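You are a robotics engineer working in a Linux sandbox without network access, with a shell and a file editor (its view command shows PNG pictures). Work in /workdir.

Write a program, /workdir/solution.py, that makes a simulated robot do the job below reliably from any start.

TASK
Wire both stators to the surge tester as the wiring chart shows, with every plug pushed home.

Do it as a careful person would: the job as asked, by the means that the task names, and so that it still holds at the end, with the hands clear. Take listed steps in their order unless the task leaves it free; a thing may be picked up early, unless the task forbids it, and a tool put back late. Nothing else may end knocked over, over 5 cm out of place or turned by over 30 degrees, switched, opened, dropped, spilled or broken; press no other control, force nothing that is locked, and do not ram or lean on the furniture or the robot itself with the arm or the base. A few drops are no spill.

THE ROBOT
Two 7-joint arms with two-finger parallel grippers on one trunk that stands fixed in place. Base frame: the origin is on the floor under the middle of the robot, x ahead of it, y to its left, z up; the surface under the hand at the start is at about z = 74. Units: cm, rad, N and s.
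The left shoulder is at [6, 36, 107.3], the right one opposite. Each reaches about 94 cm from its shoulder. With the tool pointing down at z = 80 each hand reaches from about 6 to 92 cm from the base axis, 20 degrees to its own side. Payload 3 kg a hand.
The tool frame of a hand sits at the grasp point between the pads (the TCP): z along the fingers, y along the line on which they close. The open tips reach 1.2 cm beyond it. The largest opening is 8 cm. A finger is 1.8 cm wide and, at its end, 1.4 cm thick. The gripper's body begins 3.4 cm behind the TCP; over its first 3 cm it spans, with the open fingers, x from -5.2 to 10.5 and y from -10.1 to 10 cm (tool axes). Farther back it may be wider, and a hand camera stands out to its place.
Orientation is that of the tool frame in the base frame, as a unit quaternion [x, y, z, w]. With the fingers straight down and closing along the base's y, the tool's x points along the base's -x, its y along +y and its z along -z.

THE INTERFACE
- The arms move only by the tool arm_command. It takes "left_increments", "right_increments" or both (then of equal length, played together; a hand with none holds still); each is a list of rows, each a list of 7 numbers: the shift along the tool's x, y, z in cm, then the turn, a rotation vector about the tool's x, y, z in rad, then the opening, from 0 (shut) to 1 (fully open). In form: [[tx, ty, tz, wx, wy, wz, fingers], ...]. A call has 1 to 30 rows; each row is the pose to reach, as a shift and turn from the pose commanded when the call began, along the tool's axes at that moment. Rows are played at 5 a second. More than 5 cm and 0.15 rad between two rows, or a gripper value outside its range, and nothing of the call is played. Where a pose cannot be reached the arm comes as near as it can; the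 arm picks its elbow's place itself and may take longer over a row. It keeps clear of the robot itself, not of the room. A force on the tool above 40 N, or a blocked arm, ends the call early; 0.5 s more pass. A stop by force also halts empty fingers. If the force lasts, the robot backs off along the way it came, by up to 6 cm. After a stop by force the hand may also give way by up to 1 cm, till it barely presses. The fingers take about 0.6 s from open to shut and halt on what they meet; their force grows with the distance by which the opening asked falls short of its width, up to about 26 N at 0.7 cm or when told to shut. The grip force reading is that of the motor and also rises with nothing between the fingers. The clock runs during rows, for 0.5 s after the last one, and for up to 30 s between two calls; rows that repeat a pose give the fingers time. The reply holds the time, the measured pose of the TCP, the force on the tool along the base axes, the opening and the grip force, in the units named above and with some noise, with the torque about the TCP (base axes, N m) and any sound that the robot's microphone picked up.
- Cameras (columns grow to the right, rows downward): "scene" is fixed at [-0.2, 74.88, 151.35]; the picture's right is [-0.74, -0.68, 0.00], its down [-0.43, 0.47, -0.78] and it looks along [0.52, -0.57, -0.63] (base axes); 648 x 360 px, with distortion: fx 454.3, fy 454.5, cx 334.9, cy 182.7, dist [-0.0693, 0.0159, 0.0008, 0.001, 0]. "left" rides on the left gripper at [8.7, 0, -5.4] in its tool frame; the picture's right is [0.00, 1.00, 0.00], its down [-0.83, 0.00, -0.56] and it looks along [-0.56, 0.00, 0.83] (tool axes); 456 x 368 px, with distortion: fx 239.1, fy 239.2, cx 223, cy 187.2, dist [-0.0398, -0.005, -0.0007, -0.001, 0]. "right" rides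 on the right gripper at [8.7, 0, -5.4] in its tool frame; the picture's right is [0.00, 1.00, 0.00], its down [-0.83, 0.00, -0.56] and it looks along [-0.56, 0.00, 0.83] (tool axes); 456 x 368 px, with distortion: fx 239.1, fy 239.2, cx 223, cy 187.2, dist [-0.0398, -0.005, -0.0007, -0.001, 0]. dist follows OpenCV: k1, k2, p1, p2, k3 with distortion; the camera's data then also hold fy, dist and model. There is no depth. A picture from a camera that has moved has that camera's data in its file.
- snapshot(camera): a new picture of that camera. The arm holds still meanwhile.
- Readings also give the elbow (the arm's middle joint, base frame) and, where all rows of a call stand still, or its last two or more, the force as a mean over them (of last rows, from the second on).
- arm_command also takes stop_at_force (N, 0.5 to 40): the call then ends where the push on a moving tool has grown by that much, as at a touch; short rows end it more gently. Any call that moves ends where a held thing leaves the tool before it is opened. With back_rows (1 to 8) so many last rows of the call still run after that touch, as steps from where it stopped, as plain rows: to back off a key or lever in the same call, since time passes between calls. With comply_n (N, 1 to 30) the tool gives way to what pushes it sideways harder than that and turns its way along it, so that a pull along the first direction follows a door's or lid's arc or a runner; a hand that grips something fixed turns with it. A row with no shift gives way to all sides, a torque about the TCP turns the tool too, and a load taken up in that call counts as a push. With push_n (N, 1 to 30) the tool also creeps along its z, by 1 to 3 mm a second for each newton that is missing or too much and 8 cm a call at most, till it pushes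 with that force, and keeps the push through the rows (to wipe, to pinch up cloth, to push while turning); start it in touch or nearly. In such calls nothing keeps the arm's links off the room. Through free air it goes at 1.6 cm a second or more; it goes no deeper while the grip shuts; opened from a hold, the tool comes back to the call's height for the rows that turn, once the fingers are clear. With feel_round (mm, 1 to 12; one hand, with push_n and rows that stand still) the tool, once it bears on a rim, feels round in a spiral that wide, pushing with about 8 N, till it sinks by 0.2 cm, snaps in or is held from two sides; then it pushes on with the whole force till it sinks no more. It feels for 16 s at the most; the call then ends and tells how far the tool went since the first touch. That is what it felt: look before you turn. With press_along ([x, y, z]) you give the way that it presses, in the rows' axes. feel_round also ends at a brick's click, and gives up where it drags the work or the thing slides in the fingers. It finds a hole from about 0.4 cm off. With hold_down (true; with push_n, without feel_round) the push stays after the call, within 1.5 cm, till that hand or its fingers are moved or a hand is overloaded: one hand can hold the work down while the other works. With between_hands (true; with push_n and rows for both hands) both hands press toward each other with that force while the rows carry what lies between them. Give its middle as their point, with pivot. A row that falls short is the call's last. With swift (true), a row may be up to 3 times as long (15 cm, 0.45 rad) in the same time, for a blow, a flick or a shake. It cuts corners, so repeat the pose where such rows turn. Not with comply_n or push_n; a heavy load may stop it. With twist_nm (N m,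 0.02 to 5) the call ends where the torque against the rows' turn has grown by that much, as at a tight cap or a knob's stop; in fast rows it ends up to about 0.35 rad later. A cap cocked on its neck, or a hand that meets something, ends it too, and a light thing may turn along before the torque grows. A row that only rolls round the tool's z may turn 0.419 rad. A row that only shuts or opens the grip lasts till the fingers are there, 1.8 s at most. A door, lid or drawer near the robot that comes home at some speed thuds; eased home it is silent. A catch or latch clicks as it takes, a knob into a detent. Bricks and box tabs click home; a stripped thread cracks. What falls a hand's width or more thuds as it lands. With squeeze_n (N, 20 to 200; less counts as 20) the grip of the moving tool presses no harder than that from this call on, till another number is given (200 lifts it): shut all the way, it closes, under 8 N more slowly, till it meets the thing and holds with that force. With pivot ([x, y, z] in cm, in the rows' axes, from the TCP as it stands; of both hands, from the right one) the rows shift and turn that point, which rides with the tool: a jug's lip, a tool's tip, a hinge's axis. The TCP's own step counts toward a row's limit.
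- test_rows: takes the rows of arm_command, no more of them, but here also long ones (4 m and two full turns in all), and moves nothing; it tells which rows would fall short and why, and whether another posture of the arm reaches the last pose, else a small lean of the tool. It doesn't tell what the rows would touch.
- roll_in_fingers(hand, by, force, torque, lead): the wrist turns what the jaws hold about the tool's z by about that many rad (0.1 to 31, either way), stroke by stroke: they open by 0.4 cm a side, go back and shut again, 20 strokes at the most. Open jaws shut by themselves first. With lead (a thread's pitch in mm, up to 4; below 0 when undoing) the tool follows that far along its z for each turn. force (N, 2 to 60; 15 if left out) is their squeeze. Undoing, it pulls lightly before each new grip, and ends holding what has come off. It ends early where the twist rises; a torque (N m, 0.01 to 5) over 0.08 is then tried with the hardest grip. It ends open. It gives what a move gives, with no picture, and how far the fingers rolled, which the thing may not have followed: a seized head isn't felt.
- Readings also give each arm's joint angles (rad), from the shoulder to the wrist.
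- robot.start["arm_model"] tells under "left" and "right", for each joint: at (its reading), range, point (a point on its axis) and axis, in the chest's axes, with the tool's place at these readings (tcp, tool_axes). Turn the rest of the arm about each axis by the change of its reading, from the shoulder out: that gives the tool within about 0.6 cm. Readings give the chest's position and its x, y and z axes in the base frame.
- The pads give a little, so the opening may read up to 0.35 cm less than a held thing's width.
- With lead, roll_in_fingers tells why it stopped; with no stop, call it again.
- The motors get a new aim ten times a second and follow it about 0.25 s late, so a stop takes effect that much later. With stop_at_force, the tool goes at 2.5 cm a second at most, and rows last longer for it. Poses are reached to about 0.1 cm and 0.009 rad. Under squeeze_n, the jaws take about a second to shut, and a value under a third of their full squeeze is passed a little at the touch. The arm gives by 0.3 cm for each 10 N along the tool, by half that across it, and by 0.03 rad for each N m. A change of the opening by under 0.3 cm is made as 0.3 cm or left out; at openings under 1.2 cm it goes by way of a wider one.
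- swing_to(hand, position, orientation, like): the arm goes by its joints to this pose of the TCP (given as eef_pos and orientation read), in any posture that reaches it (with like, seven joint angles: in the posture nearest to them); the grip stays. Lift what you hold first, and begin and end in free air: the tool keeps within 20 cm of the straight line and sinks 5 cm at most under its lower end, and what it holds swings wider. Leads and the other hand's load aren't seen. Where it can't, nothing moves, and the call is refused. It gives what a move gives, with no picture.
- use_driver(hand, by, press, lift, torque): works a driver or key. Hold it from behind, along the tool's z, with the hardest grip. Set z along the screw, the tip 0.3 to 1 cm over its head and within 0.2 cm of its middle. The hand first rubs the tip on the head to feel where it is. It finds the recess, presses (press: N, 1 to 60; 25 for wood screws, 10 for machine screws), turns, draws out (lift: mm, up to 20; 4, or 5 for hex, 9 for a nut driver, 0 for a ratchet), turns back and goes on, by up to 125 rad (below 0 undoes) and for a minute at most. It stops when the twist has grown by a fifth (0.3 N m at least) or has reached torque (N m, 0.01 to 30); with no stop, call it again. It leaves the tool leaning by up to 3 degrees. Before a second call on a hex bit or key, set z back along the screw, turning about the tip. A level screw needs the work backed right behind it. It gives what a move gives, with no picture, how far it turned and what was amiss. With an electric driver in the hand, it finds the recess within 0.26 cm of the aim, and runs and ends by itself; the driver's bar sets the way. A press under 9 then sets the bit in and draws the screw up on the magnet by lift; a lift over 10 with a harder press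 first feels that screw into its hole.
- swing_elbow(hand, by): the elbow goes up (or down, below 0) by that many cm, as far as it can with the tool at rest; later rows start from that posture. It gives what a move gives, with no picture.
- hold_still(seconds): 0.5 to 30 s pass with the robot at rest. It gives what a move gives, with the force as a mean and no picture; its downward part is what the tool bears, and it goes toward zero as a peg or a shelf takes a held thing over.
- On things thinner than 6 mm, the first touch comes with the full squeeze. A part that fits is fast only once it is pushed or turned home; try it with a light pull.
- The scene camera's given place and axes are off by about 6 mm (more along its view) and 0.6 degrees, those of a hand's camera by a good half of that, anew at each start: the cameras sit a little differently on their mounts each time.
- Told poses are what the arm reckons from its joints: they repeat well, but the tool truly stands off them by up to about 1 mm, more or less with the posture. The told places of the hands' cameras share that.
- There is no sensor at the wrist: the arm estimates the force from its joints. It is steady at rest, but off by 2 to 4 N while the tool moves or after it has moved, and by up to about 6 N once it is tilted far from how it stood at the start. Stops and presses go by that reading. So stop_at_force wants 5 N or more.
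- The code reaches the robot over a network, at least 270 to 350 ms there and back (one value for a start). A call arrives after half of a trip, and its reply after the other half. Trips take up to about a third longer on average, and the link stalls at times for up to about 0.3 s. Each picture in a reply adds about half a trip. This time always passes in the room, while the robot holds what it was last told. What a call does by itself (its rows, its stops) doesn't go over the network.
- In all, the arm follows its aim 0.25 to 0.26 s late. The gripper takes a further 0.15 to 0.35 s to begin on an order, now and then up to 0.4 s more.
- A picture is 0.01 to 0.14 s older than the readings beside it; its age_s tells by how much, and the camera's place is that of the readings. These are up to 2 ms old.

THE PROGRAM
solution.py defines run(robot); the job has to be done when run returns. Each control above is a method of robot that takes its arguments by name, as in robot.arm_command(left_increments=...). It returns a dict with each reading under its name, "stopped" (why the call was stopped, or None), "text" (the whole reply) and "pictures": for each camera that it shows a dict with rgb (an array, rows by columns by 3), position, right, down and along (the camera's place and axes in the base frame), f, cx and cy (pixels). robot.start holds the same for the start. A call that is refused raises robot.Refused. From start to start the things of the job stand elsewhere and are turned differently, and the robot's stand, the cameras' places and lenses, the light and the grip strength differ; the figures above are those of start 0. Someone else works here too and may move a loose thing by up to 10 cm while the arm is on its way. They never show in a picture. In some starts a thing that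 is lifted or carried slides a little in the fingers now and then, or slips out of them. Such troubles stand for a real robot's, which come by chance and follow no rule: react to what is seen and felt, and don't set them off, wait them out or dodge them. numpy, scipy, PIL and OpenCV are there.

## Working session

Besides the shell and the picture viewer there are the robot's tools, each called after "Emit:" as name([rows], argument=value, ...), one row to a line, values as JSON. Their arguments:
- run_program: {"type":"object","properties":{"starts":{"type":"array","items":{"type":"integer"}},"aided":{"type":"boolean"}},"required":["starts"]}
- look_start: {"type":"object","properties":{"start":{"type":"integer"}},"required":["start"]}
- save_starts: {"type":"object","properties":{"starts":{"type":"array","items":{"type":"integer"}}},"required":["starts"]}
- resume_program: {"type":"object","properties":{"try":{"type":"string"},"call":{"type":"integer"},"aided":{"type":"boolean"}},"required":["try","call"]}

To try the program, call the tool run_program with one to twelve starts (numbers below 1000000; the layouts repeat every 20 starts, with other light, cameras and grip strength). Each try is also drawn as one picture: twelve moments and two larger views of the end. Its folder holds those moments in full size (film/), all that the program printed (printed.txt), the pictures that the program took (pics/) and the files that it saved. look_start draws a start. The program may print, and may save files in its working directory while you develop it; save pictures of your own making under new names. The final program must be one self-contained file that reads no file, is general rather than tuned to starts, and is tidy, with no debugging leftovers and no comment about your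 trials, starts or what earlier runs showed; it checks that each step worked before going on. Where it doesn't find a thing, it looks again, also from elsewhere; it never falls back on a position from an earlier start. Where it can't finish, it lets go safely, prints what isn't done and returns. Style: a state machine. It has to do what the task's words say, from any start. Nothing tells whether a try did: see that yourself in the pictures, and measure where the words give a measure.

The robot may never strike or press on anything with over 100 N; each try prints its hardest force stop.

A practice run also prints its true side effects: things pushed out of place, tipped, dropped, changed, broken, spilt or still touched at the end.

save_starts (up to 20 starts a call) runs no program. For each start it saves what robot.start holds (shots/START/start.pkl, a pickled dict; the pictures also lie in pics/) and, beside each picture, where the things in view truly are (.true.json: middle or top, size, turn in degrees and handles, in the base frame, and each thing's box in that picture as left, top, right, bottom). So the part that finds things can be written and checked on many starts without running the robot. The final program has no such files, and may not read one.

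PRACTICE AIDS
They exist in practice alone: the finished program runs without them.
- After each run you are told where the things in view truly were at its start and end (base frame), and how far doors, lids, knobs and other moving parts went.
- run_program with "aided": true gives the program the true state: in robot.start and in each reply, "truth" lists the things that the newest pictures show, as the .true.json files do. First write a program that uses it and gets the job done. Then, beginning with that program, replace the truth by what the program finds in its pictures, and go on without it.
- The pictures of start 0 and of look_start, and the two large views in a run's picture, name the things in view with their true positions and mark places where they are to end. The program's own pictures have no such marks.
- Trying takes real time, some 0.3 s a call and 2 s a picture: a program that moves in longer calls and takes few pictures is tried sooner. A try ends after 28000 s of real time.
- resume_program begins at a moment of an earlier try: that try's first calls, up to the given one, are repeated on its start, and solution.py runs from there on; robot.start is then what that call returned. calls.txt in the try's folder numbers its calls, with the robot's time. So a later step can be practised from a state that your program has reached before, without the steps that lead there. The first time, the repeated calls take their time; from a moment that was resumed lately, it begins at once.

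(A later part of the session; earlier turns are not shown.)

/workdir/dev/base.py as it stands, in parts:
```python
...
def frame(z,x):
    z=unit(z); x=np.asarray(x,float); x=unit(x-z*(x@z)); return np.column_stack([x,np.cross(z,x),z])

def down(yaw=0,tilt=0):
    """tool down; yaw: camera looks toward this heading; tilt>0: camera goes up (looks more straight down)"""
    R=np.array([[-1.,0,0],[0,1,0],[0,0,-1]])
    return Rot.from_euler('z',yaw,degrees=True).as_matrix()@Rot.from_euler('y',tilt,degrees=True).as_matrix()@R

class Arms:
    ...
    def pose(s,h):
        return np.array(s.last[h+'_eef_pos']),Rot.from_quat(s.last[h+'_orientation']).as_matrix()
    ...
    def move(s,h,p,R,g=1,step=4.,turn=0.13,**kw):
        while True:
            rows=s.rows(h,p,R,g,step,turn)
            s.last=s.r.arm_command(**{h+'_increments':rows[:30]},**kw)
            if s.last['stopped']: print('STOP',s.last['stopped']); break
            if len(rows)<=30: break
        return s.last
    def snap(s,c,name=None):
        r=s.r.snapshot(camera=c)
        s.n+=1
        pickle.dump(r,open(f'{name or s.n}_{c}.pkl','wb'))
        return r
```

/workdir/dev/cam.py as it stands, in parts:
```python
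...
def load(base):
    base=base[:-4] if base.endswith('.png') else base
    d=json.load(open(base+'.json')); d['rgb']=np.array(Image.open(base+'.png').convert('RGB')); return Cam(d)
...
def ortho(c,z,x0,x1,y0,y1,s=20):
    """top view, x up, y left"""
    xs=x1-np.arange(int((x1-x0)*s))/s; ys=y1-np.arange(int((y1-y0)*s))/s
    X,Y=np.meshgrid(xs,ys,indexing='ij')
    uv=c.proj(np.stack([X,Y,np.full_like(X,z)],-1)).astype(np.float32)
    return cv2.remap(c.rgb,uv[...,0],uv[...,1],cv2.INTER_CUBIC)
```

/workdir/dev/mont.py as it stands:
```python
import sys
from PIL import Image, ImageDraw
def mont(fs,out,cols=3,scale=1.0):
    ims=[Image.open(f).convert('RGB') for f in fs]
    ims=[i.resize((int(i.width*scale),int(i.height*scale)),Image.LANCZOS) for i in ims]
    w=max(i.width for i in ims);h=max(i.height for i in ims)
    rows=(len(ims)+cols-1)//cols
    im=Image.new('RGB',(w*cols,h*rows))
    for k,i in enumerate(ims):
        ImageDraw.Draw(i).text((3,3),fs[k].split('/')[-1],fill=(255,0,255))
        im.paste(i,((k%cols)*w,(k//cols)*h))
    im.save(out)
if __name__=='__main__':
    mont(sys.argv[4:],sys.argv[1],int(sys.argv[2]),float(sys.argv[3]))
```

View /tmp/a.png

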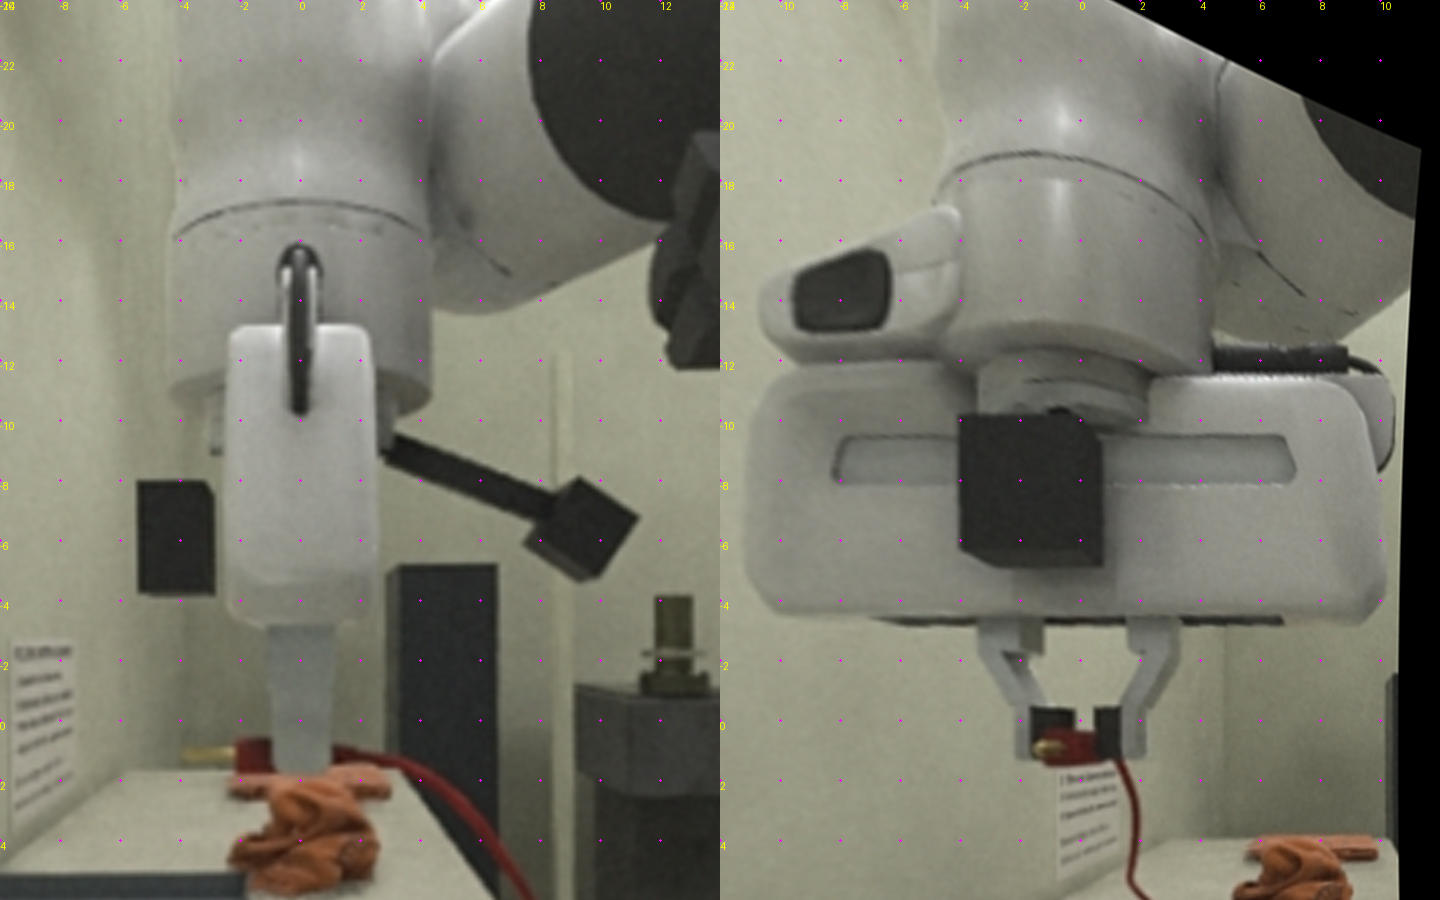

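```bash
cd /workdir; cat >> dev/base.py <<'EOF'

def show(r,h):
    print(h,r['t'],r[h+'_eef_pos'],r[h+'_contact_force'],r[h+'_ft_torque'],r[h+'_gripper_width'],r[h+'_grip_force'],r[h+'_joint angles'],r['stopped'])
EOF
cat dev/base.py > solution.py; cat >> solution.py <<'EOF'
def tr(r):
    return [(t['name'][0],t['centre'],t['tilt']) for t in r.get('truth',[]) if 'tilt' in t and t['centre'][2]>76]
def run(robot):
    A=Arms(robot)
    t=time.time()
    R=down(90,0)
    A.move('right',[58.1,-24.7,95],R,0.3)
    A.move('right',[58.1,-24.7,78],R,0.3)
    A.move('right',[58.1,-24.7,75.35],R,0.3,step=1)
    p,_=A.pose('right')
    show(A.move('right',p,R,0.0),'right')
    A.move('left',[54,2,104],down(-90,-35),1)
    A.move('right',[56,-32,95],R,0.0,step=2)
    show(A.move('right',[54,-25,128],R,0.0,step=1.5),'right')
    A.move('left',[54,-12,98],down(-90,-45),1)
    for i in range(4):
        print(tr(A.snap('left')))
    robot.hold_still(seconds=3)
    for i in range(2):
        print(tr(A.snap('left')))
    A.snap('scene')
    A.move('left',[44,-16,98],down(-45,-45),1);print(tr(A.snap('left')))
    A.move('left',[54,5,104],down(-90,-45),1)
    # pivot against left finger side
    P=np.array([50,-20,110.])
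    A.move('right',P,R,0.0,step=2)
    Rl=frame([0,-1,0],[-1,0,0])
    A.move('left',P+[0,14,0],Rl,0.3);A.snap('left')
    A.move('left',P+[0,3.7,-0.7],Rl,0.3,step=1);A.snap('left')
    show(A.move('left',P+[0,3.7,-0.7],Rl,0.09,step=1),'left');A.snap('left')
    c=P+[0,0,-0.7]
    for a in (15,30,45,60,75,90):
        Q=Rot.from_euler('x',a,degrees=True).as_matrix()
        r=A.move('right',c+Q@(P-c),Q@R,0,turn=0.05); show(r,'right'); show(r,'left')
        if a in(45,90): print(tr(A.snap('left')))
    p,_=A.pose('left')
    A.move('left',p,Rl,0.4)
    A.move('left',p+[0,5,0],Rl,0.4);print(tr(A.snap('left')));A.snap('right');A.snap('scene')
    print(time.time()-t)
EOF
```

```text
(no output)
```

Emit:
run_program(starts=[0], aided=true)

```text
start 0: the program ran to its end; ended at 65 s after 39 calls; force stops 0; side effects: surge plug1b is still touched; picture: runs/004_start0/film.png
truly, at the start (base frame, cm): red test lead middle [33.2, 33.9, 74.3]; red plug middle [36.8, 22.9, 74.6], turned 128.0 degrees; red plug middle [40.3, 24.7, 74.6], turned 133.0 degrees; red test lead middle [56.0, -35.0, 74.3]; red plug middle [54.0, -23.6, 74.6], turned 92.0 degrees; red plug middle [58.1, -23.6, 74.6], turned 93.0 degrees; yellow test lead middle [49.2, -39.1, 74.3]; yellow plug middle [46.7, -27.8, 74.6], turned 154.0 degrees; yellow plug middle [49.7, -27.5, 74.6], turned 97.0 degrees; yellow test lead middle [63.1, 32.5, 74.3]; yellow plug middle [61.3, 21.0, 74.6], turned 96.0 degrees; yellow plug middle [65.3, 21.1, 74.6], turned 88.0 degrees; blue test lead middle [72.8, -32.7, 74.3]; blue plug middle [68.2, -22.0, 74.6], turned 97.0 degrees; blue plug middle [72.1, -21.1, 74.6], turned 108.0 degrees; blue test lead middle [47.6, 33.0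, 74.3]
truly, at the end (base frame, cm): red test lead middle [33.2, 33.9, 74.3]; red plug middle [36.8, 22.9, 74.6], turned 128.0 degrees; red plug middle [40.3, 24.7, 74.6], turned 133.0 degrees; red test lead middle [53.1, -27.9, 95.3]; red plug middle [50.9, -28.2, 76.8], turned 75.0 degrees; red plug middle [50.1, -18.5, 109.0], turned 94.0 degrees; yellow test lead middle [49.2, -39.1, 74.3]; yellow plug middle [46.7, -27.8, 74.6], turned 154.0 degrees; yellow plug middle [49.7, -27.5, 74.6], turned 102.0 degrees; yellow test lead middle [63.1, 32.5, 74.3]; yellow plug middle [61.3, 21.0, 74.6], turned 96.0 degrees; yellow plug middle [65.3, 21.1, 74.6], turned 88.0 degrees; blue test lead middle [72.8, -32.7, 74.3]; blue plug middle [68.2, -22.0, 74.6], turned 97.0 degrees; blue test lead middle [47.6, 33.0, 74.3]; blue plug middle [45.9, 21.5, 74.6], turned 83.0 degrees
.747, 0.031, 1.585, -1.37] None
[('r', [53.5, -31.6, 92.1], 2), ('r', [54.0, -23.9, 127.3], 90)]
[('r', [53.5, -31.6, 92.1], 2), ('r', [54.0, -23.9, 127.3], 90)]
[('r', [53.5, -31.6, 92.1], 2), ('r', [54.0, -23.9, 127.3], 90)]
[('r', [53.5, -31.6, 92.1], 2), ('r', [54.0, -23.9, 127.3], 90)]
[('r', [53.5, -31.6, 92.1], 2), ('r', [54.0, -23.9, 127.3], 90)]
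[('r', [53.5, -31.6, 92.1], 2), ('r', [54.0, -23.9, 127.3], 90)]
[('r', [53.5, -31.6, 92.1], 2), ('r', [53.9, -23.9, 127.3], 90)]
left 47.8 [50.01, -16.2, 109.3] [1.1, 2.9, -0.7] [-0.42, -0.14, -0.29] 0.66 0.1 [0.648, 0.248, 0.042, 2.063, 2.07, 1.079, -0.871] None
right 50.2 [49.97, -20.12, 109.79] [-0.1, 3.9, -4.5] [-0.66, 0.04, 0.1] 1.09 25.7 [0.122, -0.295, 0.134, 2.339, 0.326, 1.061, -1.478] None
left 50.2 [50.02, -16.27, 109.59] [1.2, 3.9, 4.5] [-0.49, -0.11, -0.26] 0.78 2.9 [0.648, 0.246, 0.044, 2.059, 2.07, 1.077, -0.869] None
right 52.2 [49.99, -20.32, 109.96] [-2.2, 4.6, -3.8] [-0.59, -0.13, 0.09] 1.13 26.0 [0.159, -0.314, 0.019, 2.393, 0.611, 1.042, -1.703] None
left 52.2 [50.03, -16.27, 109.6] [1.8, 1.7, 4.6] [-0.41, -0.13, -0.26] 0.78 2.9 [0.648, 0.246, 0.044, 2.059, 2.068, 1.077, -0.869] None
right 54.2 [50.03, -20.48, 109.86] [-2.4, 4.0, -1.6] [-0.49, -0.02, 0.03] 1.09 26.2 [0.185, -0.288, -0.093, 2.416, 0.873, 1.114, -1.922] None
left 54.2 [50.03, -16.25, 109.46] [1.8, 3.0, 2.6] [-0.43, -0.16, -0.25] 0.74 1.9 [0.648, 0.248, 0.042, 2.061, 2.068, 1.077, -0.869] None
[('r', [50.8, -28.2, 76.8], 13), ('r', [50.0, -18.8, 109.3], 99)]
right 56.7 [50.0, -20.64, 109.69] [-3.1, 4.3, 2.0] [-0.68, -0.26, -0.07] 1.09 25.8 [0.194, -0.241, -0.187, 2.436, 1.098, 1.243, -2.112] None
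left 56.7 [50.01, -16.22, 109.32] [1.1, 3.0, 1.3] [-0.41, -0.14, -0.22] 0.7 1.5 [0.648, 0.25, 0.044, 2.063, 2.068, 1.077, -0.871] None
right 58.7 [49.97, -20.74, 109.48] [-4.0, 5.1, 3.1] [-0.74, -0.14, -0.16] 1.09 25.8 [0.19, -0.159, -0.265, 2.454, 1.299, 1.424, -2.293] None
left 58.7 [49.99, -16.25, 109.33] [2.0, 2.0, 0.6] [-0.45, -0.12, -0.27] 0.7 0.4 [0.648, 0.25, 0.044, 2.063, 2.068, 1.077, -0.871] None
right 60.8 [50.05, -20.75, 109.27] [-5.0, 3.6, 2.2] [-0.45, 0.08, -0.07] 1.09 26.3 [0.175, -0.04, -0.314, 2.456, 1.457, 1.655, -2.416] None
left 60.8 [50.06, -16.15, 109.31] [1.6, 5.3, 0.6] [-0.43, -0.17, -0.11] 0.74 1.3 [0.648, 0.248, 0.042, 2.063, 2.068, 1.077, -0.869] None
[('r', [50.9, -28.2, 76.8], 13), ('r', [50.0, -18.6, 109.0], 100)]
[('r', [50.9, -28.2, 76.8], 14), ('r', [50.1, -18.5, 109.0], 97)]
134.41293954849243
```

```bash
cd /workdir; P=runs/004_start0/pics; ls $P/*.png | sed 's/.*\///' | tr '\n' ' '; L=($(ls $P/*_left.png)); python3 dev/mont.py /tmp/a.png 3 1.1 ${L[1]} ${L[7]} ${L[8]} ${L[10]} ${L[11]} ${L[12]} ${L[13]} $(ls $P/*_right.png | tail -n 1)
```

```text
000_left.png 000_right.png 000_scene.png 012_left.png 013_left.png 014_left.png 015_left.png 018_left.png 019_left.png 020_scene.png 022_left.png 028_left.png 030_left.png 033_left.png 038_left.png 043_left.png 046_left.png 047_right.png 048_scene.png 
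```

View /tmp/a.png

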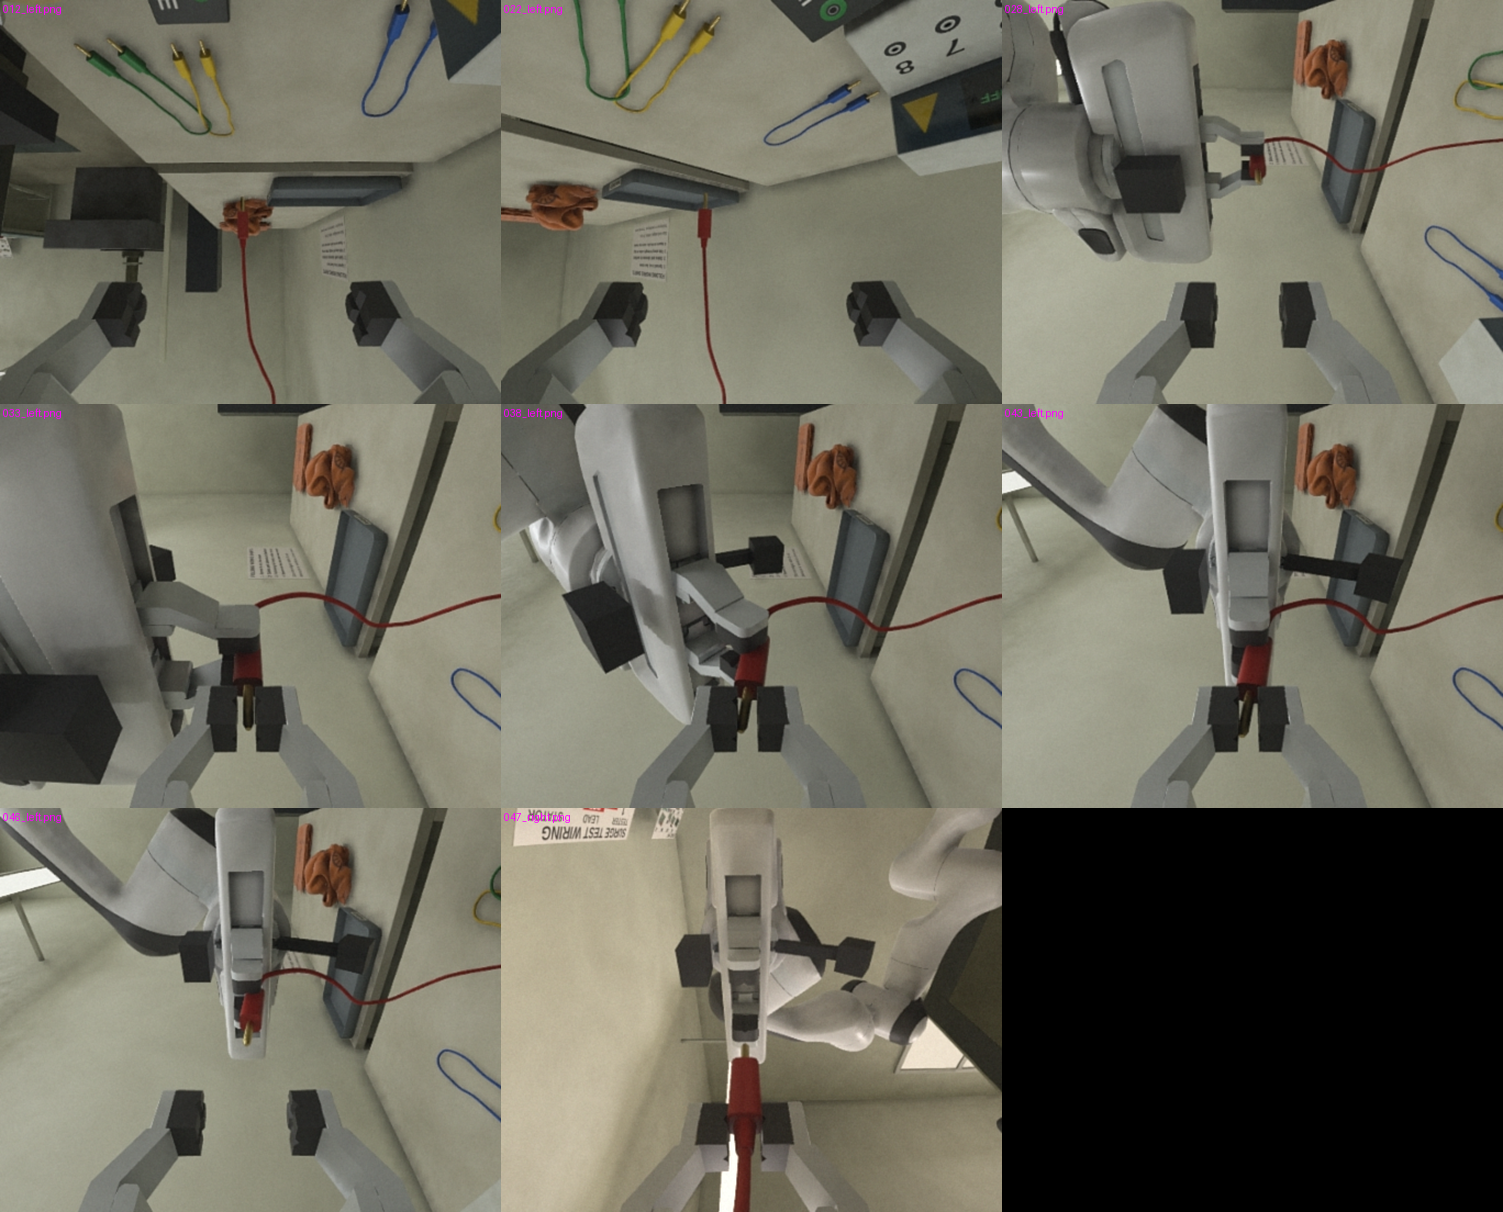

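```bash
cd /workdir; cat >> dev/base.py <<'EOF'

def both(A,goals,grips,step=4.5,turn=0.14,**kw):
    """goals: hand -> list of (p,R) waypoints"""
    paths={}
    for h,way in goals.items():
        p,R=A.pose(h); pts=[]
        for q,Q in way:
            q=np.asarray(q,float); w=Rot.from_matrix(R.T@Q).as_rotvec()
            n=max(1,int(np.ceil(max(np.linalg.norm(q-p)/step,np.linalg.norm(w)/turn))))
            pts+=[(p+(q-p)*k/n,R@Rot.from_rotvec(w*k/n).as_matrix()) for k in range(1,n+1)]
            p,R=q,Q
        paths[h]=pts
    n=max(map(len,paths.values()))
    for h in paths: paths[h]+=[paths[h][-1]]*(n-len(paths[h]))
    for i in range(0,n,20):
        args={}
        for h,pts in paths.items():
            p,R=A.pose(h)
            args[h+'_increments']=[list(R.T@(q-p))+list(Rot.from_matrix(R.T@Q).as_rotvec())+[grips[h]] for q,Q in pts[i:i+20]]
        A.last=A.r.arm_command(**args,**kw)
        if A.last['stopped']: print('STOP',A.last['stopped']); break
    return A.last
EOF
sed -i "s/        pickle.dump(r,open.*//" dev/base.py
cat dev/base.py > solution.py; cat >> solution.py <<'EOF'
def run(robot):
    A=Arms(robot)
    t=time.time()
    g={'left':1,'right':1}
    both(A,{'left':[([56,30,108],down(-90,25))],'right':[([58,-30,108],down(90,25))]},g)
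    A.snap('left');A.snap('right')
    both(A,{'left':[([45,40,112],down(-120,25))],'right':[([52,-2,102],down(170,30))]},g)
    A.snap('right')
    print(round(time.time()-t),round(t)%10000)
EOF
```

```text
(no output)
```

Emit:
run_program(starts=[0,1,2,3,4,5,6,7,8,9,10,11])

```text
start 0: the program ran to its end; ended at 7 s after 5 calls; force stops 0; side effects: none; picture: runs/005_start0/film.png
truly, at the start (base frame, cm): red test lead middle [33.2, 33.9, 74.3]; red plug middle [36.8, 22.9, 74.6], turned 128.0 degrees; red plug middle [40.3, 24.7, 74.6], turned 133.0 degrees; red test lead middle [56.0, -35.0, 74.3]; red plug middle [54.0, -23.6, 74.6], turned 92.0 degrees; red plug middle [58.1, -23.6, 74.6], turned 93.0 degrees; yellow test lead middle [49.2, -39.1, 74.3]; yellow plug middle [46.7, -27.8, 74.6], turned 154.0 degrees; yellow plug middle [49.7, -27.5, 74.6], turned 97.0 degrees; yellow test lead middle [63.1, 32.5, 74.3]; yellow plug middle [61.3, 21.0, 74.6], turned 96.0 degrees; yellow plug middle [65.3, 21.1, 74.6], turned 88.0 degrees; blue test lead middle [72.8, -32.7, 74.3]; blue plug middle [68.2, -22.0, 74.6], turned 97.0 degrees; blue plug middle [72.1, -21.1, 74.6], turned 108.0 degrees; blue test lead middle [47.6, 33.0, 74.3]
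truly, at the end (base frame, cm): red test lead middle [33.2, 33.9, 74.3]; red plug middle [36.8, 22.9, 74.6], turned 128.0 degrees; red plug middle [40.3, 24.7, 74.6], turned 133.0 degrees; red test lead middle [56.0, -35.0, 74.3]; red plug middle [54.0, -23.6, 74.6], turned 92.0 degrees; red plug middle [58.1, -23.6, 74.6], turned 93.0 degrees; yellow test lead middle [49.2, -39.1, 74.3]; yellow plug middle [46.7, -27.8, 74.6], turned 154.0 degrees; yellow plug middle [49.7, -27.5, 74.6], turned 97.0 degrees; yellow test lead middle [63.1, 32.5, 74.3]; yellow plug middle [61.3, 21.0, 74.6], turned 96.0 degrees; yellow plug middle [65.3, 21.1, 74.6], turned 88.0 degrees; blue test lead middle [72.8, -32.7, 74.3]; blue plug middle [68.2, -22.0, 74.6], turned 97.0 degrees; blue plug middle [72.1, -21.1, 74.6], turned 108.0 degrees; blue test lead middle [47.6, 33.0, 74.3]
8 7356

start 1: the program ran to its end; ended at 8 s after 5 calls; force stops 0; side effects: none; picture: runs/005_start1/film.png
truly, at the start (base frame, cm): red test lead middle [37.8, 24.9, 74.3]; red plug middle [36.7, 13.3, 74.6], turned 96.0 degrees; red plug middle [40.7, 13.6, 74.6], turned 98.0 degrees; red test lead middle [58.9, -42.1, 74.3]; red plug middle [54.4, -31.4, 74.6], turned 106.0 degrees; red plug middle [58.3, -30.5, 74.6], turned 106.0 degrees; yellow test lead middle [45.9, -46.9, 74.3]; yellow plug middle [46.3, -35.2, 74.6], turned 84.0 degrees; yellow plug middle [50.3, -36.1, 74.6], turned 74.0 degrees; yellow test lead middle [63.1, 27.0, 74.3]; yellow plug middle [61.9, 15.6, 74.6], turned 92.0 degrees; yellow plug middle [65.9, 15.7, 74.6], turned 92.0 degrees; blue test lead middle [70.0, -46.3, 74.3]; blue plug middle [64.5, -36.1, 74.6], turned 102.0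 degrees; blue plug middle [68.3, -34.8, 74.6], turned 113.0 degrees; blue test lead middle [50.0, 26.3, 74.3]
truly, at the end (base frame, cm): red test lead middle [37.8, 24.9, 74.3]; red plug middle [36.7, 13.3, 74.6], turned 96.0 degrees; red plug middle [40.7, 13.6, 74.6], turned 98.0 degrees; red test lead middle [58.9, -42.1, 74.3]; red plug middle [54.4, -31.4, 74.6], turned 106.0 degrees; red plug middle [58.3, -30.5, 74.6], turned 106.0 degrees; yellow test lead middle [45.9, -46.9, 74.3]; yellow plug middle [46.3, -35.2, 74.6], turned 84.0 degrees; yellow plug middle [50.3, -36.1, 74.6], turned 74.0 degrees; yellow test lead middle [63.1, 27.0, 74.3]; yellow plug middle [61.9, 15.6, 74.6], turned 92.0 degrees; yellow plug middle [65.9, 15.7, 74.6], turned 92.0 degrees; blue test lead middle [70.0, -46.3, 74.3]; blue plug middle [64.5, -36.1, 74.6], turned 102.0 degrees; blue plug middle [68.3, -34.8, 74.6], turned 113.0 degrees; blue test lead middle [50.0, 26.3, 74.3]
8 7356

start 2: the program ran to its end; ended at 8 s after 5 calls; force stops 0; side effects: none; picture: runs/005_start2/film.png
truly, at the start (base frame, cm): red test lead middle [30.4, 28.6, 74.1]; red plug middle [34.3, 17.6, 74.6], turned -155.0 degrees; red plug middle [37.8, 19.6, 74.6], turned -159.0 degrees; red test lead middle [55.1, -40.3, 74.3]; red plug middle [54.3, -28.7, 74.6], turned 84.0 degrees; red plug middle [58.3, -29.2, 74.6], turned 85.0 degrees; yellow test lead middle [48.7, -40.9, 74.3]; yellow plug middle [45.3, -29.8, 74.6], turned 106.0 degrees; yellow plug middle [49.3, -29.3, 74.6], turned 96.0 degrees; yellow test lead middle [69.8, 29.2, 74.3]; yellow plug middle [68.0, 17.8, 74.6], turned 96.0 degrees; yellow plug middle [72.0, 17.9, 74.6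], turned 88.0 degrees; blue test lead middle [61.6, -43.0, 74.3]; blue plug middle [63.3, -31.6, 74.6], turned 65.0 degrees; blue plug middle [67.1, -32.8, 74.6], turned 77.0 degrees; blue test lead middle [51.9, 32.4, 74.4]
truly, at the end (base frame, cm): red test lead middle [30.4, 28.6, 74.1]; red plug middle [34.3, 17.6, 74.6], turned -155.0 degrees; red plug middle [37.8, 19.6, 74.6], turned -159.0 degrees; red test lead middle [55.1, -40.3, 74.3]; red plug middle [54.3, -28.7, 74.6], turned 84.0 degrees; red plug middle [58.3, -29.2, 74.6], turned 85.0 degrees; yellow test lead middle [48.7, -40.9, 74.3]; yellow plug middle [45.3, -29.8, 74.6], turned 106.0 degrees; yellow plug middle [49.3, -29.3, 74.6], turned 96.0 degrees; yellow test lead middle [69.8, 29.2, 74.3]; yellow plug middle [68.0, 17.8, 74.6], turned 96.0 degrees; yellow plug middle [72.0, 17.9, 74.6], turned 88.0 degrees; blue test lead middle [61.6, -43.0, 74.3]; blue plug middle [63.3, -31.6, 74.6], turned 65.0 degrees; blue plug middle [67.1, -32.8, 74.6], turned 77.0 degrees; blue test lead middle [51.9, 32.4, 74.4]
6 7406

start 3: the program ran to its end; ended at 7 s after 5 calls; force stops 0; side effects: none; picture: runs/005_start3/film.png
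truly, at the start (base frame, cm): red test lead middle [42.0, 21.6, 74.3]; red plug middle [42.7, 10.0, 74.6], turned 105.0 degrees; red plug middle [46.6, 11.0, 74.6], turned 107.0 degrees; red test lead middle [59.9, -48.4, 74.3]; red plug middle [57.8, -37.0, 74.6], turned 93.0 degrees; red plug middle [61.8, -37.0, 74.6], turned 93.0 degrees; yellow test lead middle [52.9, -48.6, 74.3]; yellow plug middle [50.5, -37.2, 74.6], turned 98.0 degrees; yellow plug middle [54.5, -37.0, 74.6], turned 88.0 degrees; yellow test lead middle [74.1, 22.0, 74.3]; yellow plug middle [69.9, 11.2, 74.6], turned 83.0 degrees; yellow plug middle [73.8, 10.4, 74.6], turned 75.0 degrees; blue test lead middle [73.7, -51.9, 74.3]; blue plug middle [71.6, -40.5, 74.6], turned 83.0 degrees; blue plug middle [75.6, -40.5, 74.6], turned 95.0 degrees; blue test lead middle [54.0, 19.8, 74.3]
truly, at the end (base frame, cm): red test lead middle [42.0, 21.6, 74.3]; red plug middle [42.7, 10.0, 74.6], turned 105.0 degrees; red plug middle [46.6, 11.0, 74.6], turned 107.0 degrees; red test lead middle [59.9, -48.4, 74.3]; red plug middle [57.8, -37.0, 74.6], turned 93.0 degrees; red plug middle [61.8, -37.0, 74.6], turned 93.0 degrees; yellow test lead middle [52.9, -48.6, 74.3]; yellow plug middle [50.5, -37.2, 74.6], turned 98.0 degrees; yellow plug middle [54.5, -37.0, 74.6], turned 88.0 degrees; yellow test lead middle [74.1, 22.0, 74.3]; yellow plug middle [69.9, 11.2, 74.6], turned 83.0 degrees; yellow plug middle [73.8, 10.4, 74.6], turned 75.0 degrees; blue test lead middle [73.7, -51.9, 74.3]; blue plug middle [71.6, -40.5, 74.6], turned 83.0 degrees; blue plug middle [75.6, -40.5, 74.6], turned 95.0 degrees; blue test lead middle [54.0, 19.8, 74.3]
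7 7383

start 4: the program ran to its end; ended at 8 s after 5 calls; force stops 0; side effects: none; picture: runs/005_start4/film.png
truly, at the start (base frame, cm): red test lead middle [46.1, 33.2, 74.3]; red plug middle [41.1, 22.7, 74.6], turned 76.0 degrees; red plug middle [45.0, 21.7, 74.6], turned 78.0 degrees; red test lead middle [60.1, -38.8, 74.4]; red plug middle [58.8, -27.7, 74.6], turned 49.0 degrees; red plug middle [60.8, -27.1, 74.6], turned 20.0 degrees; yellow test lead middle [54.0, -33.8, 74.3]; yellow plug middle [51.7, -22.4, 74.6], turned 99.0 degrees; yellow plug middle [55.7, -22.3, 74.6], turned 87.0 degrees; yellow test lead middle [69.3, 40.0, 74.3]; yellow plug middle [66.6, 28.7, 74.6], turned 88.0 degrees; yellow plug middle [70.6, 28.4, 74.6], turned 83.0 degrees; blue test lead middle [64.9, -40.0, 74.4]; blue plug middle [67.2, -28.6, 74.6], turned 23.0 degrees; blue plug middle [70.4, -30.1, 74.6], turned 114.0 degrees; blue test lead middle [53.8, 35.7, 74.3]
truly, at the end (base frame, cm): red test lead middle [46.1, 33.2, 74.3]; red plug middle [41.1, 22.7, 74.6], turned 76.0 degrees; red plug middle [45.0, 21.7, 74.6], turned 78.0 degrees; red test lead middle [60.1, -38.8, 74.4]; red plug middle [58.8, -27.7, 74.6], turned 49.0 degrees; red plug middle [60.8, -27.1, 74.6], turned 20.0 degrees; yellow test lead middle [54.0, -33.8, 74.3]; yellow plug middle [51.7, -22.4, 74.6], turned 99.0 degrees; yellow plug middle [55.7, -22.3, 74.6], turned 87.0 degrees; yellow test lead middle [69.3, 40.0, 74.3]; yellow plug middle [66.6, 28.7, 74.6], turned 88.0 degrees; yellow plug middle [70.6, 28.4, 74.6], turned 83.0 degrees; blue test lead middle [64.9, -40.0, 74.4]; blue plug middle [67.2, -28.6, 74.6], turned 23.0 degrees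; blue plug middle [70.4, -30.1, 74.6], turned 114.0 degrees; blue test lead middle [53.8, 35.7, 74.3]
7 7409

start 5: the program ran to its end; ended at 8 s after 5 calls; force stops 0; side effects: none; picture: runs/005_start5/film.png
truly, at the start (base frame, cm): red test lead middle [48.9, 32.6, 74.3]; red plug middle [44.0, 22.1, 74.6], turned 76.0 degrees; red plug middle [47.9, 21.1, 74.6], turned 79.0 degrees; red test lead middle [68.0, -39.1, 74.3]; red plug middle [64.0, -28.3, 74.6], turned 103.0 degrees; red plug middle [68.0, -27.6, 74.6], turned 103.0 degrees; yellow test lead middle [59.7, -32.8, 74.3]; yellow plug middle [55.9, -21.8, 74.6], turned 105.0 degrees; yellow plug middle [59.8, -21.2, 74.6], turned 95.0 degrees; yellow test lead middle [73.5, 33.3, 74.4]; yellow plug middle [75.5, 21.9, 74.6], turned -161.0 degrees; yellow plug middle [79.4, 23.3, 74.6], turned -161.0 degrees; blue test lead middle [77.9, -38.3, 74.3]; blue plug middle [73.0, -27.8, 74.6], turned 98.0 degrees; blue plug middle [76.9, -26.8, 74.6], turned 110.0 degrees; blue test lead middle [63.6, 32.0, 74.3]
truly, at the end (base frame, cm): red test lead middle [48.9, 32.6, 74.3]; red plug middle [44.0, 22.1, 74.6], turned 76.0 degrees; red plug middle [47.9, 21.1, 74.6], turned 79.0 degrees; red test lead middle [68.0, -39.1, 74.3]; red plug middle [64.0, -28.3, 74.6], turned 103.0 degrees; red plug middle [68.0, -27.6, 74.6], turned 103.0 degrees; yellow test lead middle [59.7, -32.8, 74.3]; yellow plug middle [55.9, -21.8, 74.6], turned 105.0 degrees; yellow plug middle [59.8, -21.2, 74.6], turned 95.0 degrees; yellow test lead middle [73.5, 33.3, 74.4]; yellow plug middle [75.5, 21.9, 74.6], turned -161.0 degrees; yellow plug middle [79.4, 23.3, 74.6],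 turned -161.0 degrees; blue test lead middle [77.9, -38.3, 74.3]; blue plug middle [73.0, -27.8, 74.6], turned 98.0 degrees; blue plug middle [76.9, -26.8, 74.6], turned 110.0 degrees; blue test lead middle [63.6, 32.0, 74.3]
8 7389

start 6: the program ran to its end; ended at 7 s after 5 calls; force stops 0; side effects: none; picture: runs/005_start6/film.png
truly, at the start (base frame, cm): red test lead middle [39.1, 37.5, 74.3]; red plug middle [37.0, 26.1, 74.6], turned 91.0 degrees; red plug middle [41.0, 26.0, 74.6], turned 93.0 degrees; red test lead middle [54.9, -32.7, 74.3]; red plug middle [53.4, -21.2, 74.6], turned 90.0 degrees; red plug middle [57.4, -21.4, 74.6], turned 90.0 degrees; yellow test lead middle [47.6, -36.6, 74.3]; yellow plug middle [45.1, -25.3, 74.6], turned 99.0 degrees; yellow plug middle [49.1, -25.1, 74.6], turned 89.0 degrees; yellow test lead middle [70.5, 36.2, 74.3]; yellow plug middle [65.8, 25.6, 74.6], turned 81.0 degrees; yellow plug middle [69.7, 24.7, 74.6], turned 73.0 degrees; blue test lead middle [68.7, -34.6, 74.3]; blue plug middle [62.9, -24.5, 74.6], turned 103.0 degrees; blue plug middle [66.7, -23.1, 74.6], turned 115.0 degrees; blue test lead middle [50.9, 37.9, 74.3]
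truly, at the end (base frame, cm): red test lead middle [39.1, 37.5, 74.3]; red plug middle [37.0, 26.1, 74.6], turned 91.0 degrees; red plug middle [41.0, 26.0, 74.6], turned 93.0 degrees; red test lead middle [54.9, -32.7, 74.3]; red plug middle [53.4, -21.2, 74.6], turned 90.0 degrees; red plug middle [57.4, -21.4, 74.6], turned 90.0 degrees; yellow test lead middle [47.6, -36.6, 74.3]; yellow plug middle [45.1, -25.3, 74.6], turned 99.0 degrees; yellow plug middle [49.1, -25.1, 74.6], turned 89.0 degrees; yellow test lead middle [70.5, 36.2, 74.3]; yellow plug middle [65.8, 25.6, 74.6], turned 81.0 degrees; yellow plug middle [69.7, 24.7, 74.6], turned 73.0 degrees; blue test lead middle [68.7, -34.6, 74.3]; blue plug middle [62.9, -24.5, 74.6], turned 103.0 degrees; blue plug middle [66.7, -23.1, 74.6], turned 115.0 degrees; blue test lead middle [50.9, 37.9, 74.3]
7 7411

start 7: the program ran to its end; ended at 8 s after 5 calls; force stops 0; side effects: none; picture: runs/005_start7/film.png
truly, at the start (base frame, cm): red test lead middle [47.8, 41.6, 74.3]; red plug middle [45.5, 30.2, 74.6], turned 90.0 degrees; red plug middle [49.5, 30.1, 74.6], turned 92.0 degrees; red test lead middle [64.7, -33.6, 74.3]; red plug middle [63.3, -22.1, 74.6], turned 89.0 degrees; red plug middle [67.3, -22.3, 74.6], turned 90.0 degrees; yellow test lead middle [57.0, -33.9, 74.3]; yellow plug middle [56.0, -22.4, 74.6], turned 91.0 degrees; yellow plug middle [60.0, -22.7, 74.6], turned 81.0 degrees; yellow test lead middle [71.0, 39.5, 74.4]; yellow plug middle [74.0, 28.1, 74.6], turned -65.0 degrees; yellow plug middle [77.7, 30.2, 74.6], turned -45.0 degrees; blue test lead middle [75.2, -28.3, 74.3]; blue plug middle [77.4, -16.9, 74.6], turned 62.0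 degrees; blue plug middle [81.1, -18.3, 74.6], turned 74.0 degrees; blue test lead middle [56.5, 38.0, 74.3]
truly, at the end (base frame, cm): red test lead middle [47.8, 41.6, 74.3]; red plug middle [45.5, 30.2, 74.6], turned 90.0 degrees; red plug middle [49.5, 30.1, 74.6], turned 92.0 degrees; red test lead middle [64.7, -33.6, 74.3]; red plug middle [63.3, -22.1, 74.6], turned 89.0 degrees; red plug middle [67.3, -22.3, 74.6], turned 90.0 degrees; yellow test lead middle [57.0, -33.9, 74.3]; yellow plug middle [56.0, -22.4, 74.6], turned 91.0 degrees; yellow plug middle [60.0, -22.7, 74.6], turned 81.0 degrees; yellow test lead middle [71.0, 39.5, 74.4]; yellow plug middle [74.0, 28.1, 74.6], turned -65.0 degrees; yellow plug middle [77.7, 30.2, 74.6], turned -45.0 degrees; blue test lead middle [75.2, -28.3, 74.3]; blue plug middle [77.4, -16.9, 74.6], turned 62.0 degrees; blue plug middle [81.1, -18.3, 74.6], turned 74.0 degrees; blue test lead middle [56.5, 38.0, 74.3]
7 7385

start 8: the program ran to its end; ended at 9 s after 5 calls; force stops 0; side effects: none; picture: runs/005_start8/film.png
truly, at the start (base frame, cm): red test lead middle [33.1, 38.2, 74.3]; red plug middle [33.9, 26.6, 74.6], turned 105.0 degrees; red plug middle [37.8, 27.6, 74.6], turned 108.0 degrees; red test lead middle [54.1, -40.1, 74.4]; red plug middle [54.6, -28.7, 74.6], turned -104.0 degrees; red plug middle [58.3, -29.1, 74.6], turned 87.0 degrees; yellow test lead middle [49.6, -33.7, 74.4]; yellow plug middle [46.5, -22.5, 74.6], turned 169.0 degrees; yellow plug middle [50.4, -22.2, 74.6], turned 174.0 degrees; yellow test lead middle [63.4, 36.7, 74.3]; yellow plug middle [63.4, 25.1, 74.6], turned 105.0 degrees; yellow plug middle [67.3, 25.8, 74.6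], turned 97.0 degrees; blue test lead middle [69.0, -37.5, 74.3]; blue plug middle [65.9, -26.3, 74.6], turned 89.0 degrees; blue plug middle [69.9, -25.9, 74.6], turned 101.0 degrees; blue test lead middle [48.7, 36.7, 74.3]
truly, at the end (base frame, cm): red test lead middle [33.1, 38.2, 74.3]; red plug middle [33.9, 26.6, 74.6], turned 105.0 degrees; red plug middle [37.8, 27.6, 74.6], turned 108.0 degrees; red test lead middle [54.1, -40.1, 74.4]; red plug middle [54.6, -28.7, 74.6], turned -104.0 degrees; red plug middle [58.3, -29.1, 74.6], turned 87.0 degrees; yellow test lead middle [49.6, -33.7, 74.4]; yellow plug middle [46.5, -22.5, 74.6], turned 169.0 degrees; yellow plug middle [50.4, -22.2, 74.6], turned 174.0 degrees; yellow test lead middle [63.4, 36.7, 74.3]; yellow plug middle [63.4, 25.1, 74.6], turned 105.0 degrees; yellow plug middle [67.3, 25.8, 74.6], turned 97.0 degrees; blue test lead middle [69.0, -37.5, 74.3]; blue plug middle [65.9, -26.3, 74.6], turned 89.0 degrees; blue plug middle [69.9, -25.9, 74.6], turned 101.0 degrees; blue test lead middle [48.7, 36.7, 74.3]
9 7362

start 9: the program ran to its end; ended at 8 s after 5 calls; force stops 0; side effects: none; picture: runs/005_start9/film.png
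truly, at the start (base frame, cm): red test lead middle [56.1, 32.8, 74.3]; red plug middle [54.3, 21.3, 74.6], turned 93.0 degrees; red plug middle [58.3, 21.4, 74.6], turned 95.0 degrees; red test lead middle [69.2, -42.1, 74.6]; red plug middle [67.4, -30.3, 74.6], turned -117.0 degrees; red plug middle [72.6, -31.0, 74.6], turned -100.0 degrees; yellow test lead middle [64.5, -42.1, 74.3]; yellow plug middle [60.6, -31.2, 74.6], turned 108.0 degrees; yellow plug middle [64.5, -30.5, 74.6], turned 94.0 degrees; yellow test lead middle [81.3, 28.3, 74.3]; yellow plug middle [76.6, 17.7, 74.6], turned 81.0 degrees; yellow plug middle [80.5, 16.7, 74.6], turned 73.0 degrees; blue test lead middle [71.8, -40.1, 74.6]; blue plug middle [78.0, -30.6, 74.6], turned -39.0 degrees; blue plug middle [79.9, -31.9, 74.6], turned -27.0 degrees; blue test lead middle [62.3, 30.9, 74.3]
truly, at the end (base frame, cm): red test lead middle [56.1, 32.8, 74.3]; red plug middle [54.3, 21.3, 74.6], turned 93.0 degrees; red plug middle [58.3, 21.4, 74.6], turned 95.0 degrees; red test lead middle [69.2, -42.1, 74.6]; red plug middle [67.4, -30.3, 74.6], turned -117.0 degrees; red plug middle [72.6, -31.0, 74.6], turned -100.0 degrees; yellow test lead middle [64.5, -42.1, 74.3]; yellow plug middle [60.6, -31.2, 74.6], turned 108.0 degrees; yellow plug middle [64.5, -30.5, 74.6], turned 94.0 degrees; yellow test lead middle [81.3, 28.3, 74.3]; yellow plug middle [76.6, 17.7, 74.6], turned 81.0 degrees; yellow plug middle [80.5, 16.7, 74.6], turned 73.0 degrees; blue test lead middle [71.8, -40.1, 74.6]; blue plug middle [78.0, -30.6, 74.6], turned -39.0 degrees; blue plug middle [79.9, -31.9, 74.6], turned -27.0 degrees; blue test lead middle [62.3, 30.9, 74.3]
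7 7360

start 10: the program ran to its end; ended at 8 s after 5 calls; force stops 0; side effects: none; picture: runs/005_start10/film.png
truly, at the start (base frame, cm): red test lead middle [40.4, 39.0, 74.3]; red plug middle [33.1, 29.6, 74.6], turned 61.0 degrees; red plug middle [35.1, 29.4, 74.6], turned 58.0 degrees; red test lead middle [50.9, -34.5, 74.3]; red plug middle [49.2, -23.1, 74.6], turned 91.0 degrees; red plug middle [53.2, -23.2, 74.6], turned 92.0 degrees; yellow test lead middle [41.2, -34.2, 74.4]; yellow plug middle [41.7, -22.5, 74.6], turned 0.0 degrees; yellow plug middle [45.6, -23.5, 74.6], turned 4.0 degrees; yellow test lead middle [59.5, 34.4, 74.3]; yellow plug middle [57.3, 23.1, 74.6], turned 94.0 degrees; yellow plug middle [61.3, 23.0, 74.6], turned 85.0 degrees; blue test lead middle [61.1, -36.6, 74.3]; blue plug middle [61.8, -25.0, 74.6], turned 69.0 degrees; blue plug middle [65.7, -26.0, 74.6], turned 81.0 degrees; blue test lead middle [42.8, 38.7, 74.5]
truly, at the end (base frame, cm): red test lead middle [40.4, 39.0, 74.3]; red plug middle [33.1, 29.6, 74.6], turned 61.0 degrees; red plug middle [35.1, 29.4, 74.6], turned 58.0 degrees; red test lead middle [50.9, -34.5, 74.3]; red plug middle [49.2, -23.1, 74.6], turned 91.0 degrees; red plug middle [53.2, -23.2, 74.6], turned 92.0 degrees; yellow test lead middle [41.2, -34.2, 74.4]; yellow plug middle [41.7, -22.5, 74.6], turned 0.0 degrees; yellow plug middle [45.6, -23.5, 74.6], turned 4.0 degrees; yellow test lead middle [59.5, 34.4, 74.3]; yellow plug middle [57.3, 23.1, 74.6], turned 94.0 degrees; yellow plug middle [61.3, 23.0, 74.6], turned 85.0 degrees; blue test lead middle [61.1, -36.6, 74.3]; blue plug middle [61.8, -25.0, 74.6], turned 69.0 degrees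; blue plug middle [65.7, -26.0, 74.6], turned 81.0 degrees; blue test lead middle [42.8, 38.7, 74.5]
7 7408

start 11: the program ran to its end; ended at 8 s after 5 calls; force stops 0; side effects: none; picture: runs/005_start11/film.png
truly, at the start (base frame, cm): red test lead middle [55.8, 32.5, 74.4]; red plug middle [49.3, 23.0, 74.6], turned 15.0 degrees; red plug middle [52.7, 21.1, 74.6], turned -10.0 degrees; red test lead middle [69.2, -41.8, 74.3]; red plug middle [68.8, -30.3, 74.6], turned 85.0 degrees; red plug middle [72.7, -30.8, 74.6], turned 85.0 degrees; yellow test lead middle [60.7, -38.5, 74.3]; yellow plug middle [60.3, -26.9, 74.6], turned 88.0 degrees; yellow plug middle [64.3, -27.4, 74.6], turned 78.0 degrees; yellow test lead middle [83.7, 30.2, 74.3]; yellow plug middle [80.8, 19.0, 74.6], turned 90.0 degrees; yellow plug middle [84.8, 18.7, 74.6], turned 82.0 degrees; blue test lead middle [85.0, -39.0, 74.3]; blue plug middle [82.6, -27.7, 74.6], turned 85.0 degrees; blue plug middle [86.6, -27.5, 74.6], turned 97.0 degrees; blue test lead middle [60.8, 34.9, 74.3]
truly, at the end (base frame, cm): red test lead middle [55.8, 32.5, 74.4]; red plug middle [49.3, 23.0, 74.6], turned 15.0 degrees; red plug middle [52.7, 21.1, 74.6], turned -10.0 degrees; red test lead middle [69.2, -41.8, 74.3]; red plug middle [68.8, -30.3, 74.6], turned 85.0 degrees; red plug middle [72.7, -30.8, 74.6], turned 85.0 degrees; yellow test lead middle [60.7, -38.5, 74.3]; yellow plug middle [60.3, -26.9, 74.6], turned 88.0 degrees; yellow plug middle [64.3, -27.4, 74.6], turned 78.0 degrees; yellow test lead middle [83.7, 30.2, 74.3]; yellow plug middle [80.8, 19.0, 74.6], turned 90.0 degrees; yellow plug middle [84.8, 18.7, 74.6], turned 82.0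 degrees; blue test lead middle [85.0, -39.0, 74.3]; blue plug middle [82.6, -27.7, 74.6], turned 85.0 degrees; blue plug middle [86.6, -27.5, 74.6], turned 97.0 degrees; blue test lead middle [60.8, 34.9, 74.3]
8 7387
```

```bash
cd /workdir; cat runs/*/printed.txt | tail -12; ls runs
```

```text
8 7356
8 7356
7 7408
8 7387
6 7406
7 7383
7 7409
8 7389
7 7411
7 7385
9 7362
7 7360
002_start0
003_start0
004_start0
005_start0
005_start1
005_start10
005_start11
005_start2
005_start3
005_start4
005_start5
005_start6
005_start7
005_start8
005_start9
```

```bash
cd /workdir; cat > /tmp/t.py <<'EOF'
import sys,glob; sys.path.insert(0,'dev')
from cam import *
from PIL import ImageDraw
tiles=[]
for s in range(12):
    fs=sorted(glob.glob(f'runs/005_start{s}/pics/*.png'))[3:]
    l=load([f for f in fs if 'left' in f][0]); r=load([f for f in fs if 'right' in f][0])
    im=np.hstack([ortho(l,74.5,24,98,-2,56,4.4),ortho(r,74.5,24,98,-62,-2,4.4)])
    im=Image.fromarray(im); ImageDraw.Draw(im).text((3,3),str(s),fill=(255,0,255)); tiles.append(np.array(im))
Image.fromarray(np.vstack([np.hstack(tiles[i:i+3]) for i in range(0,12,3)])).save('/tmp/a.png')
EOF
python3 /tmp/t.py; python3 dev/mont.py /tmp/b.png 4 0.8 $(for s in 0 1 2 3 4 5 6 7 8 9 10 11; do ls runs/005_start$s/pics/*right.png | tail -1; done)
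```

```text
(no output)
```

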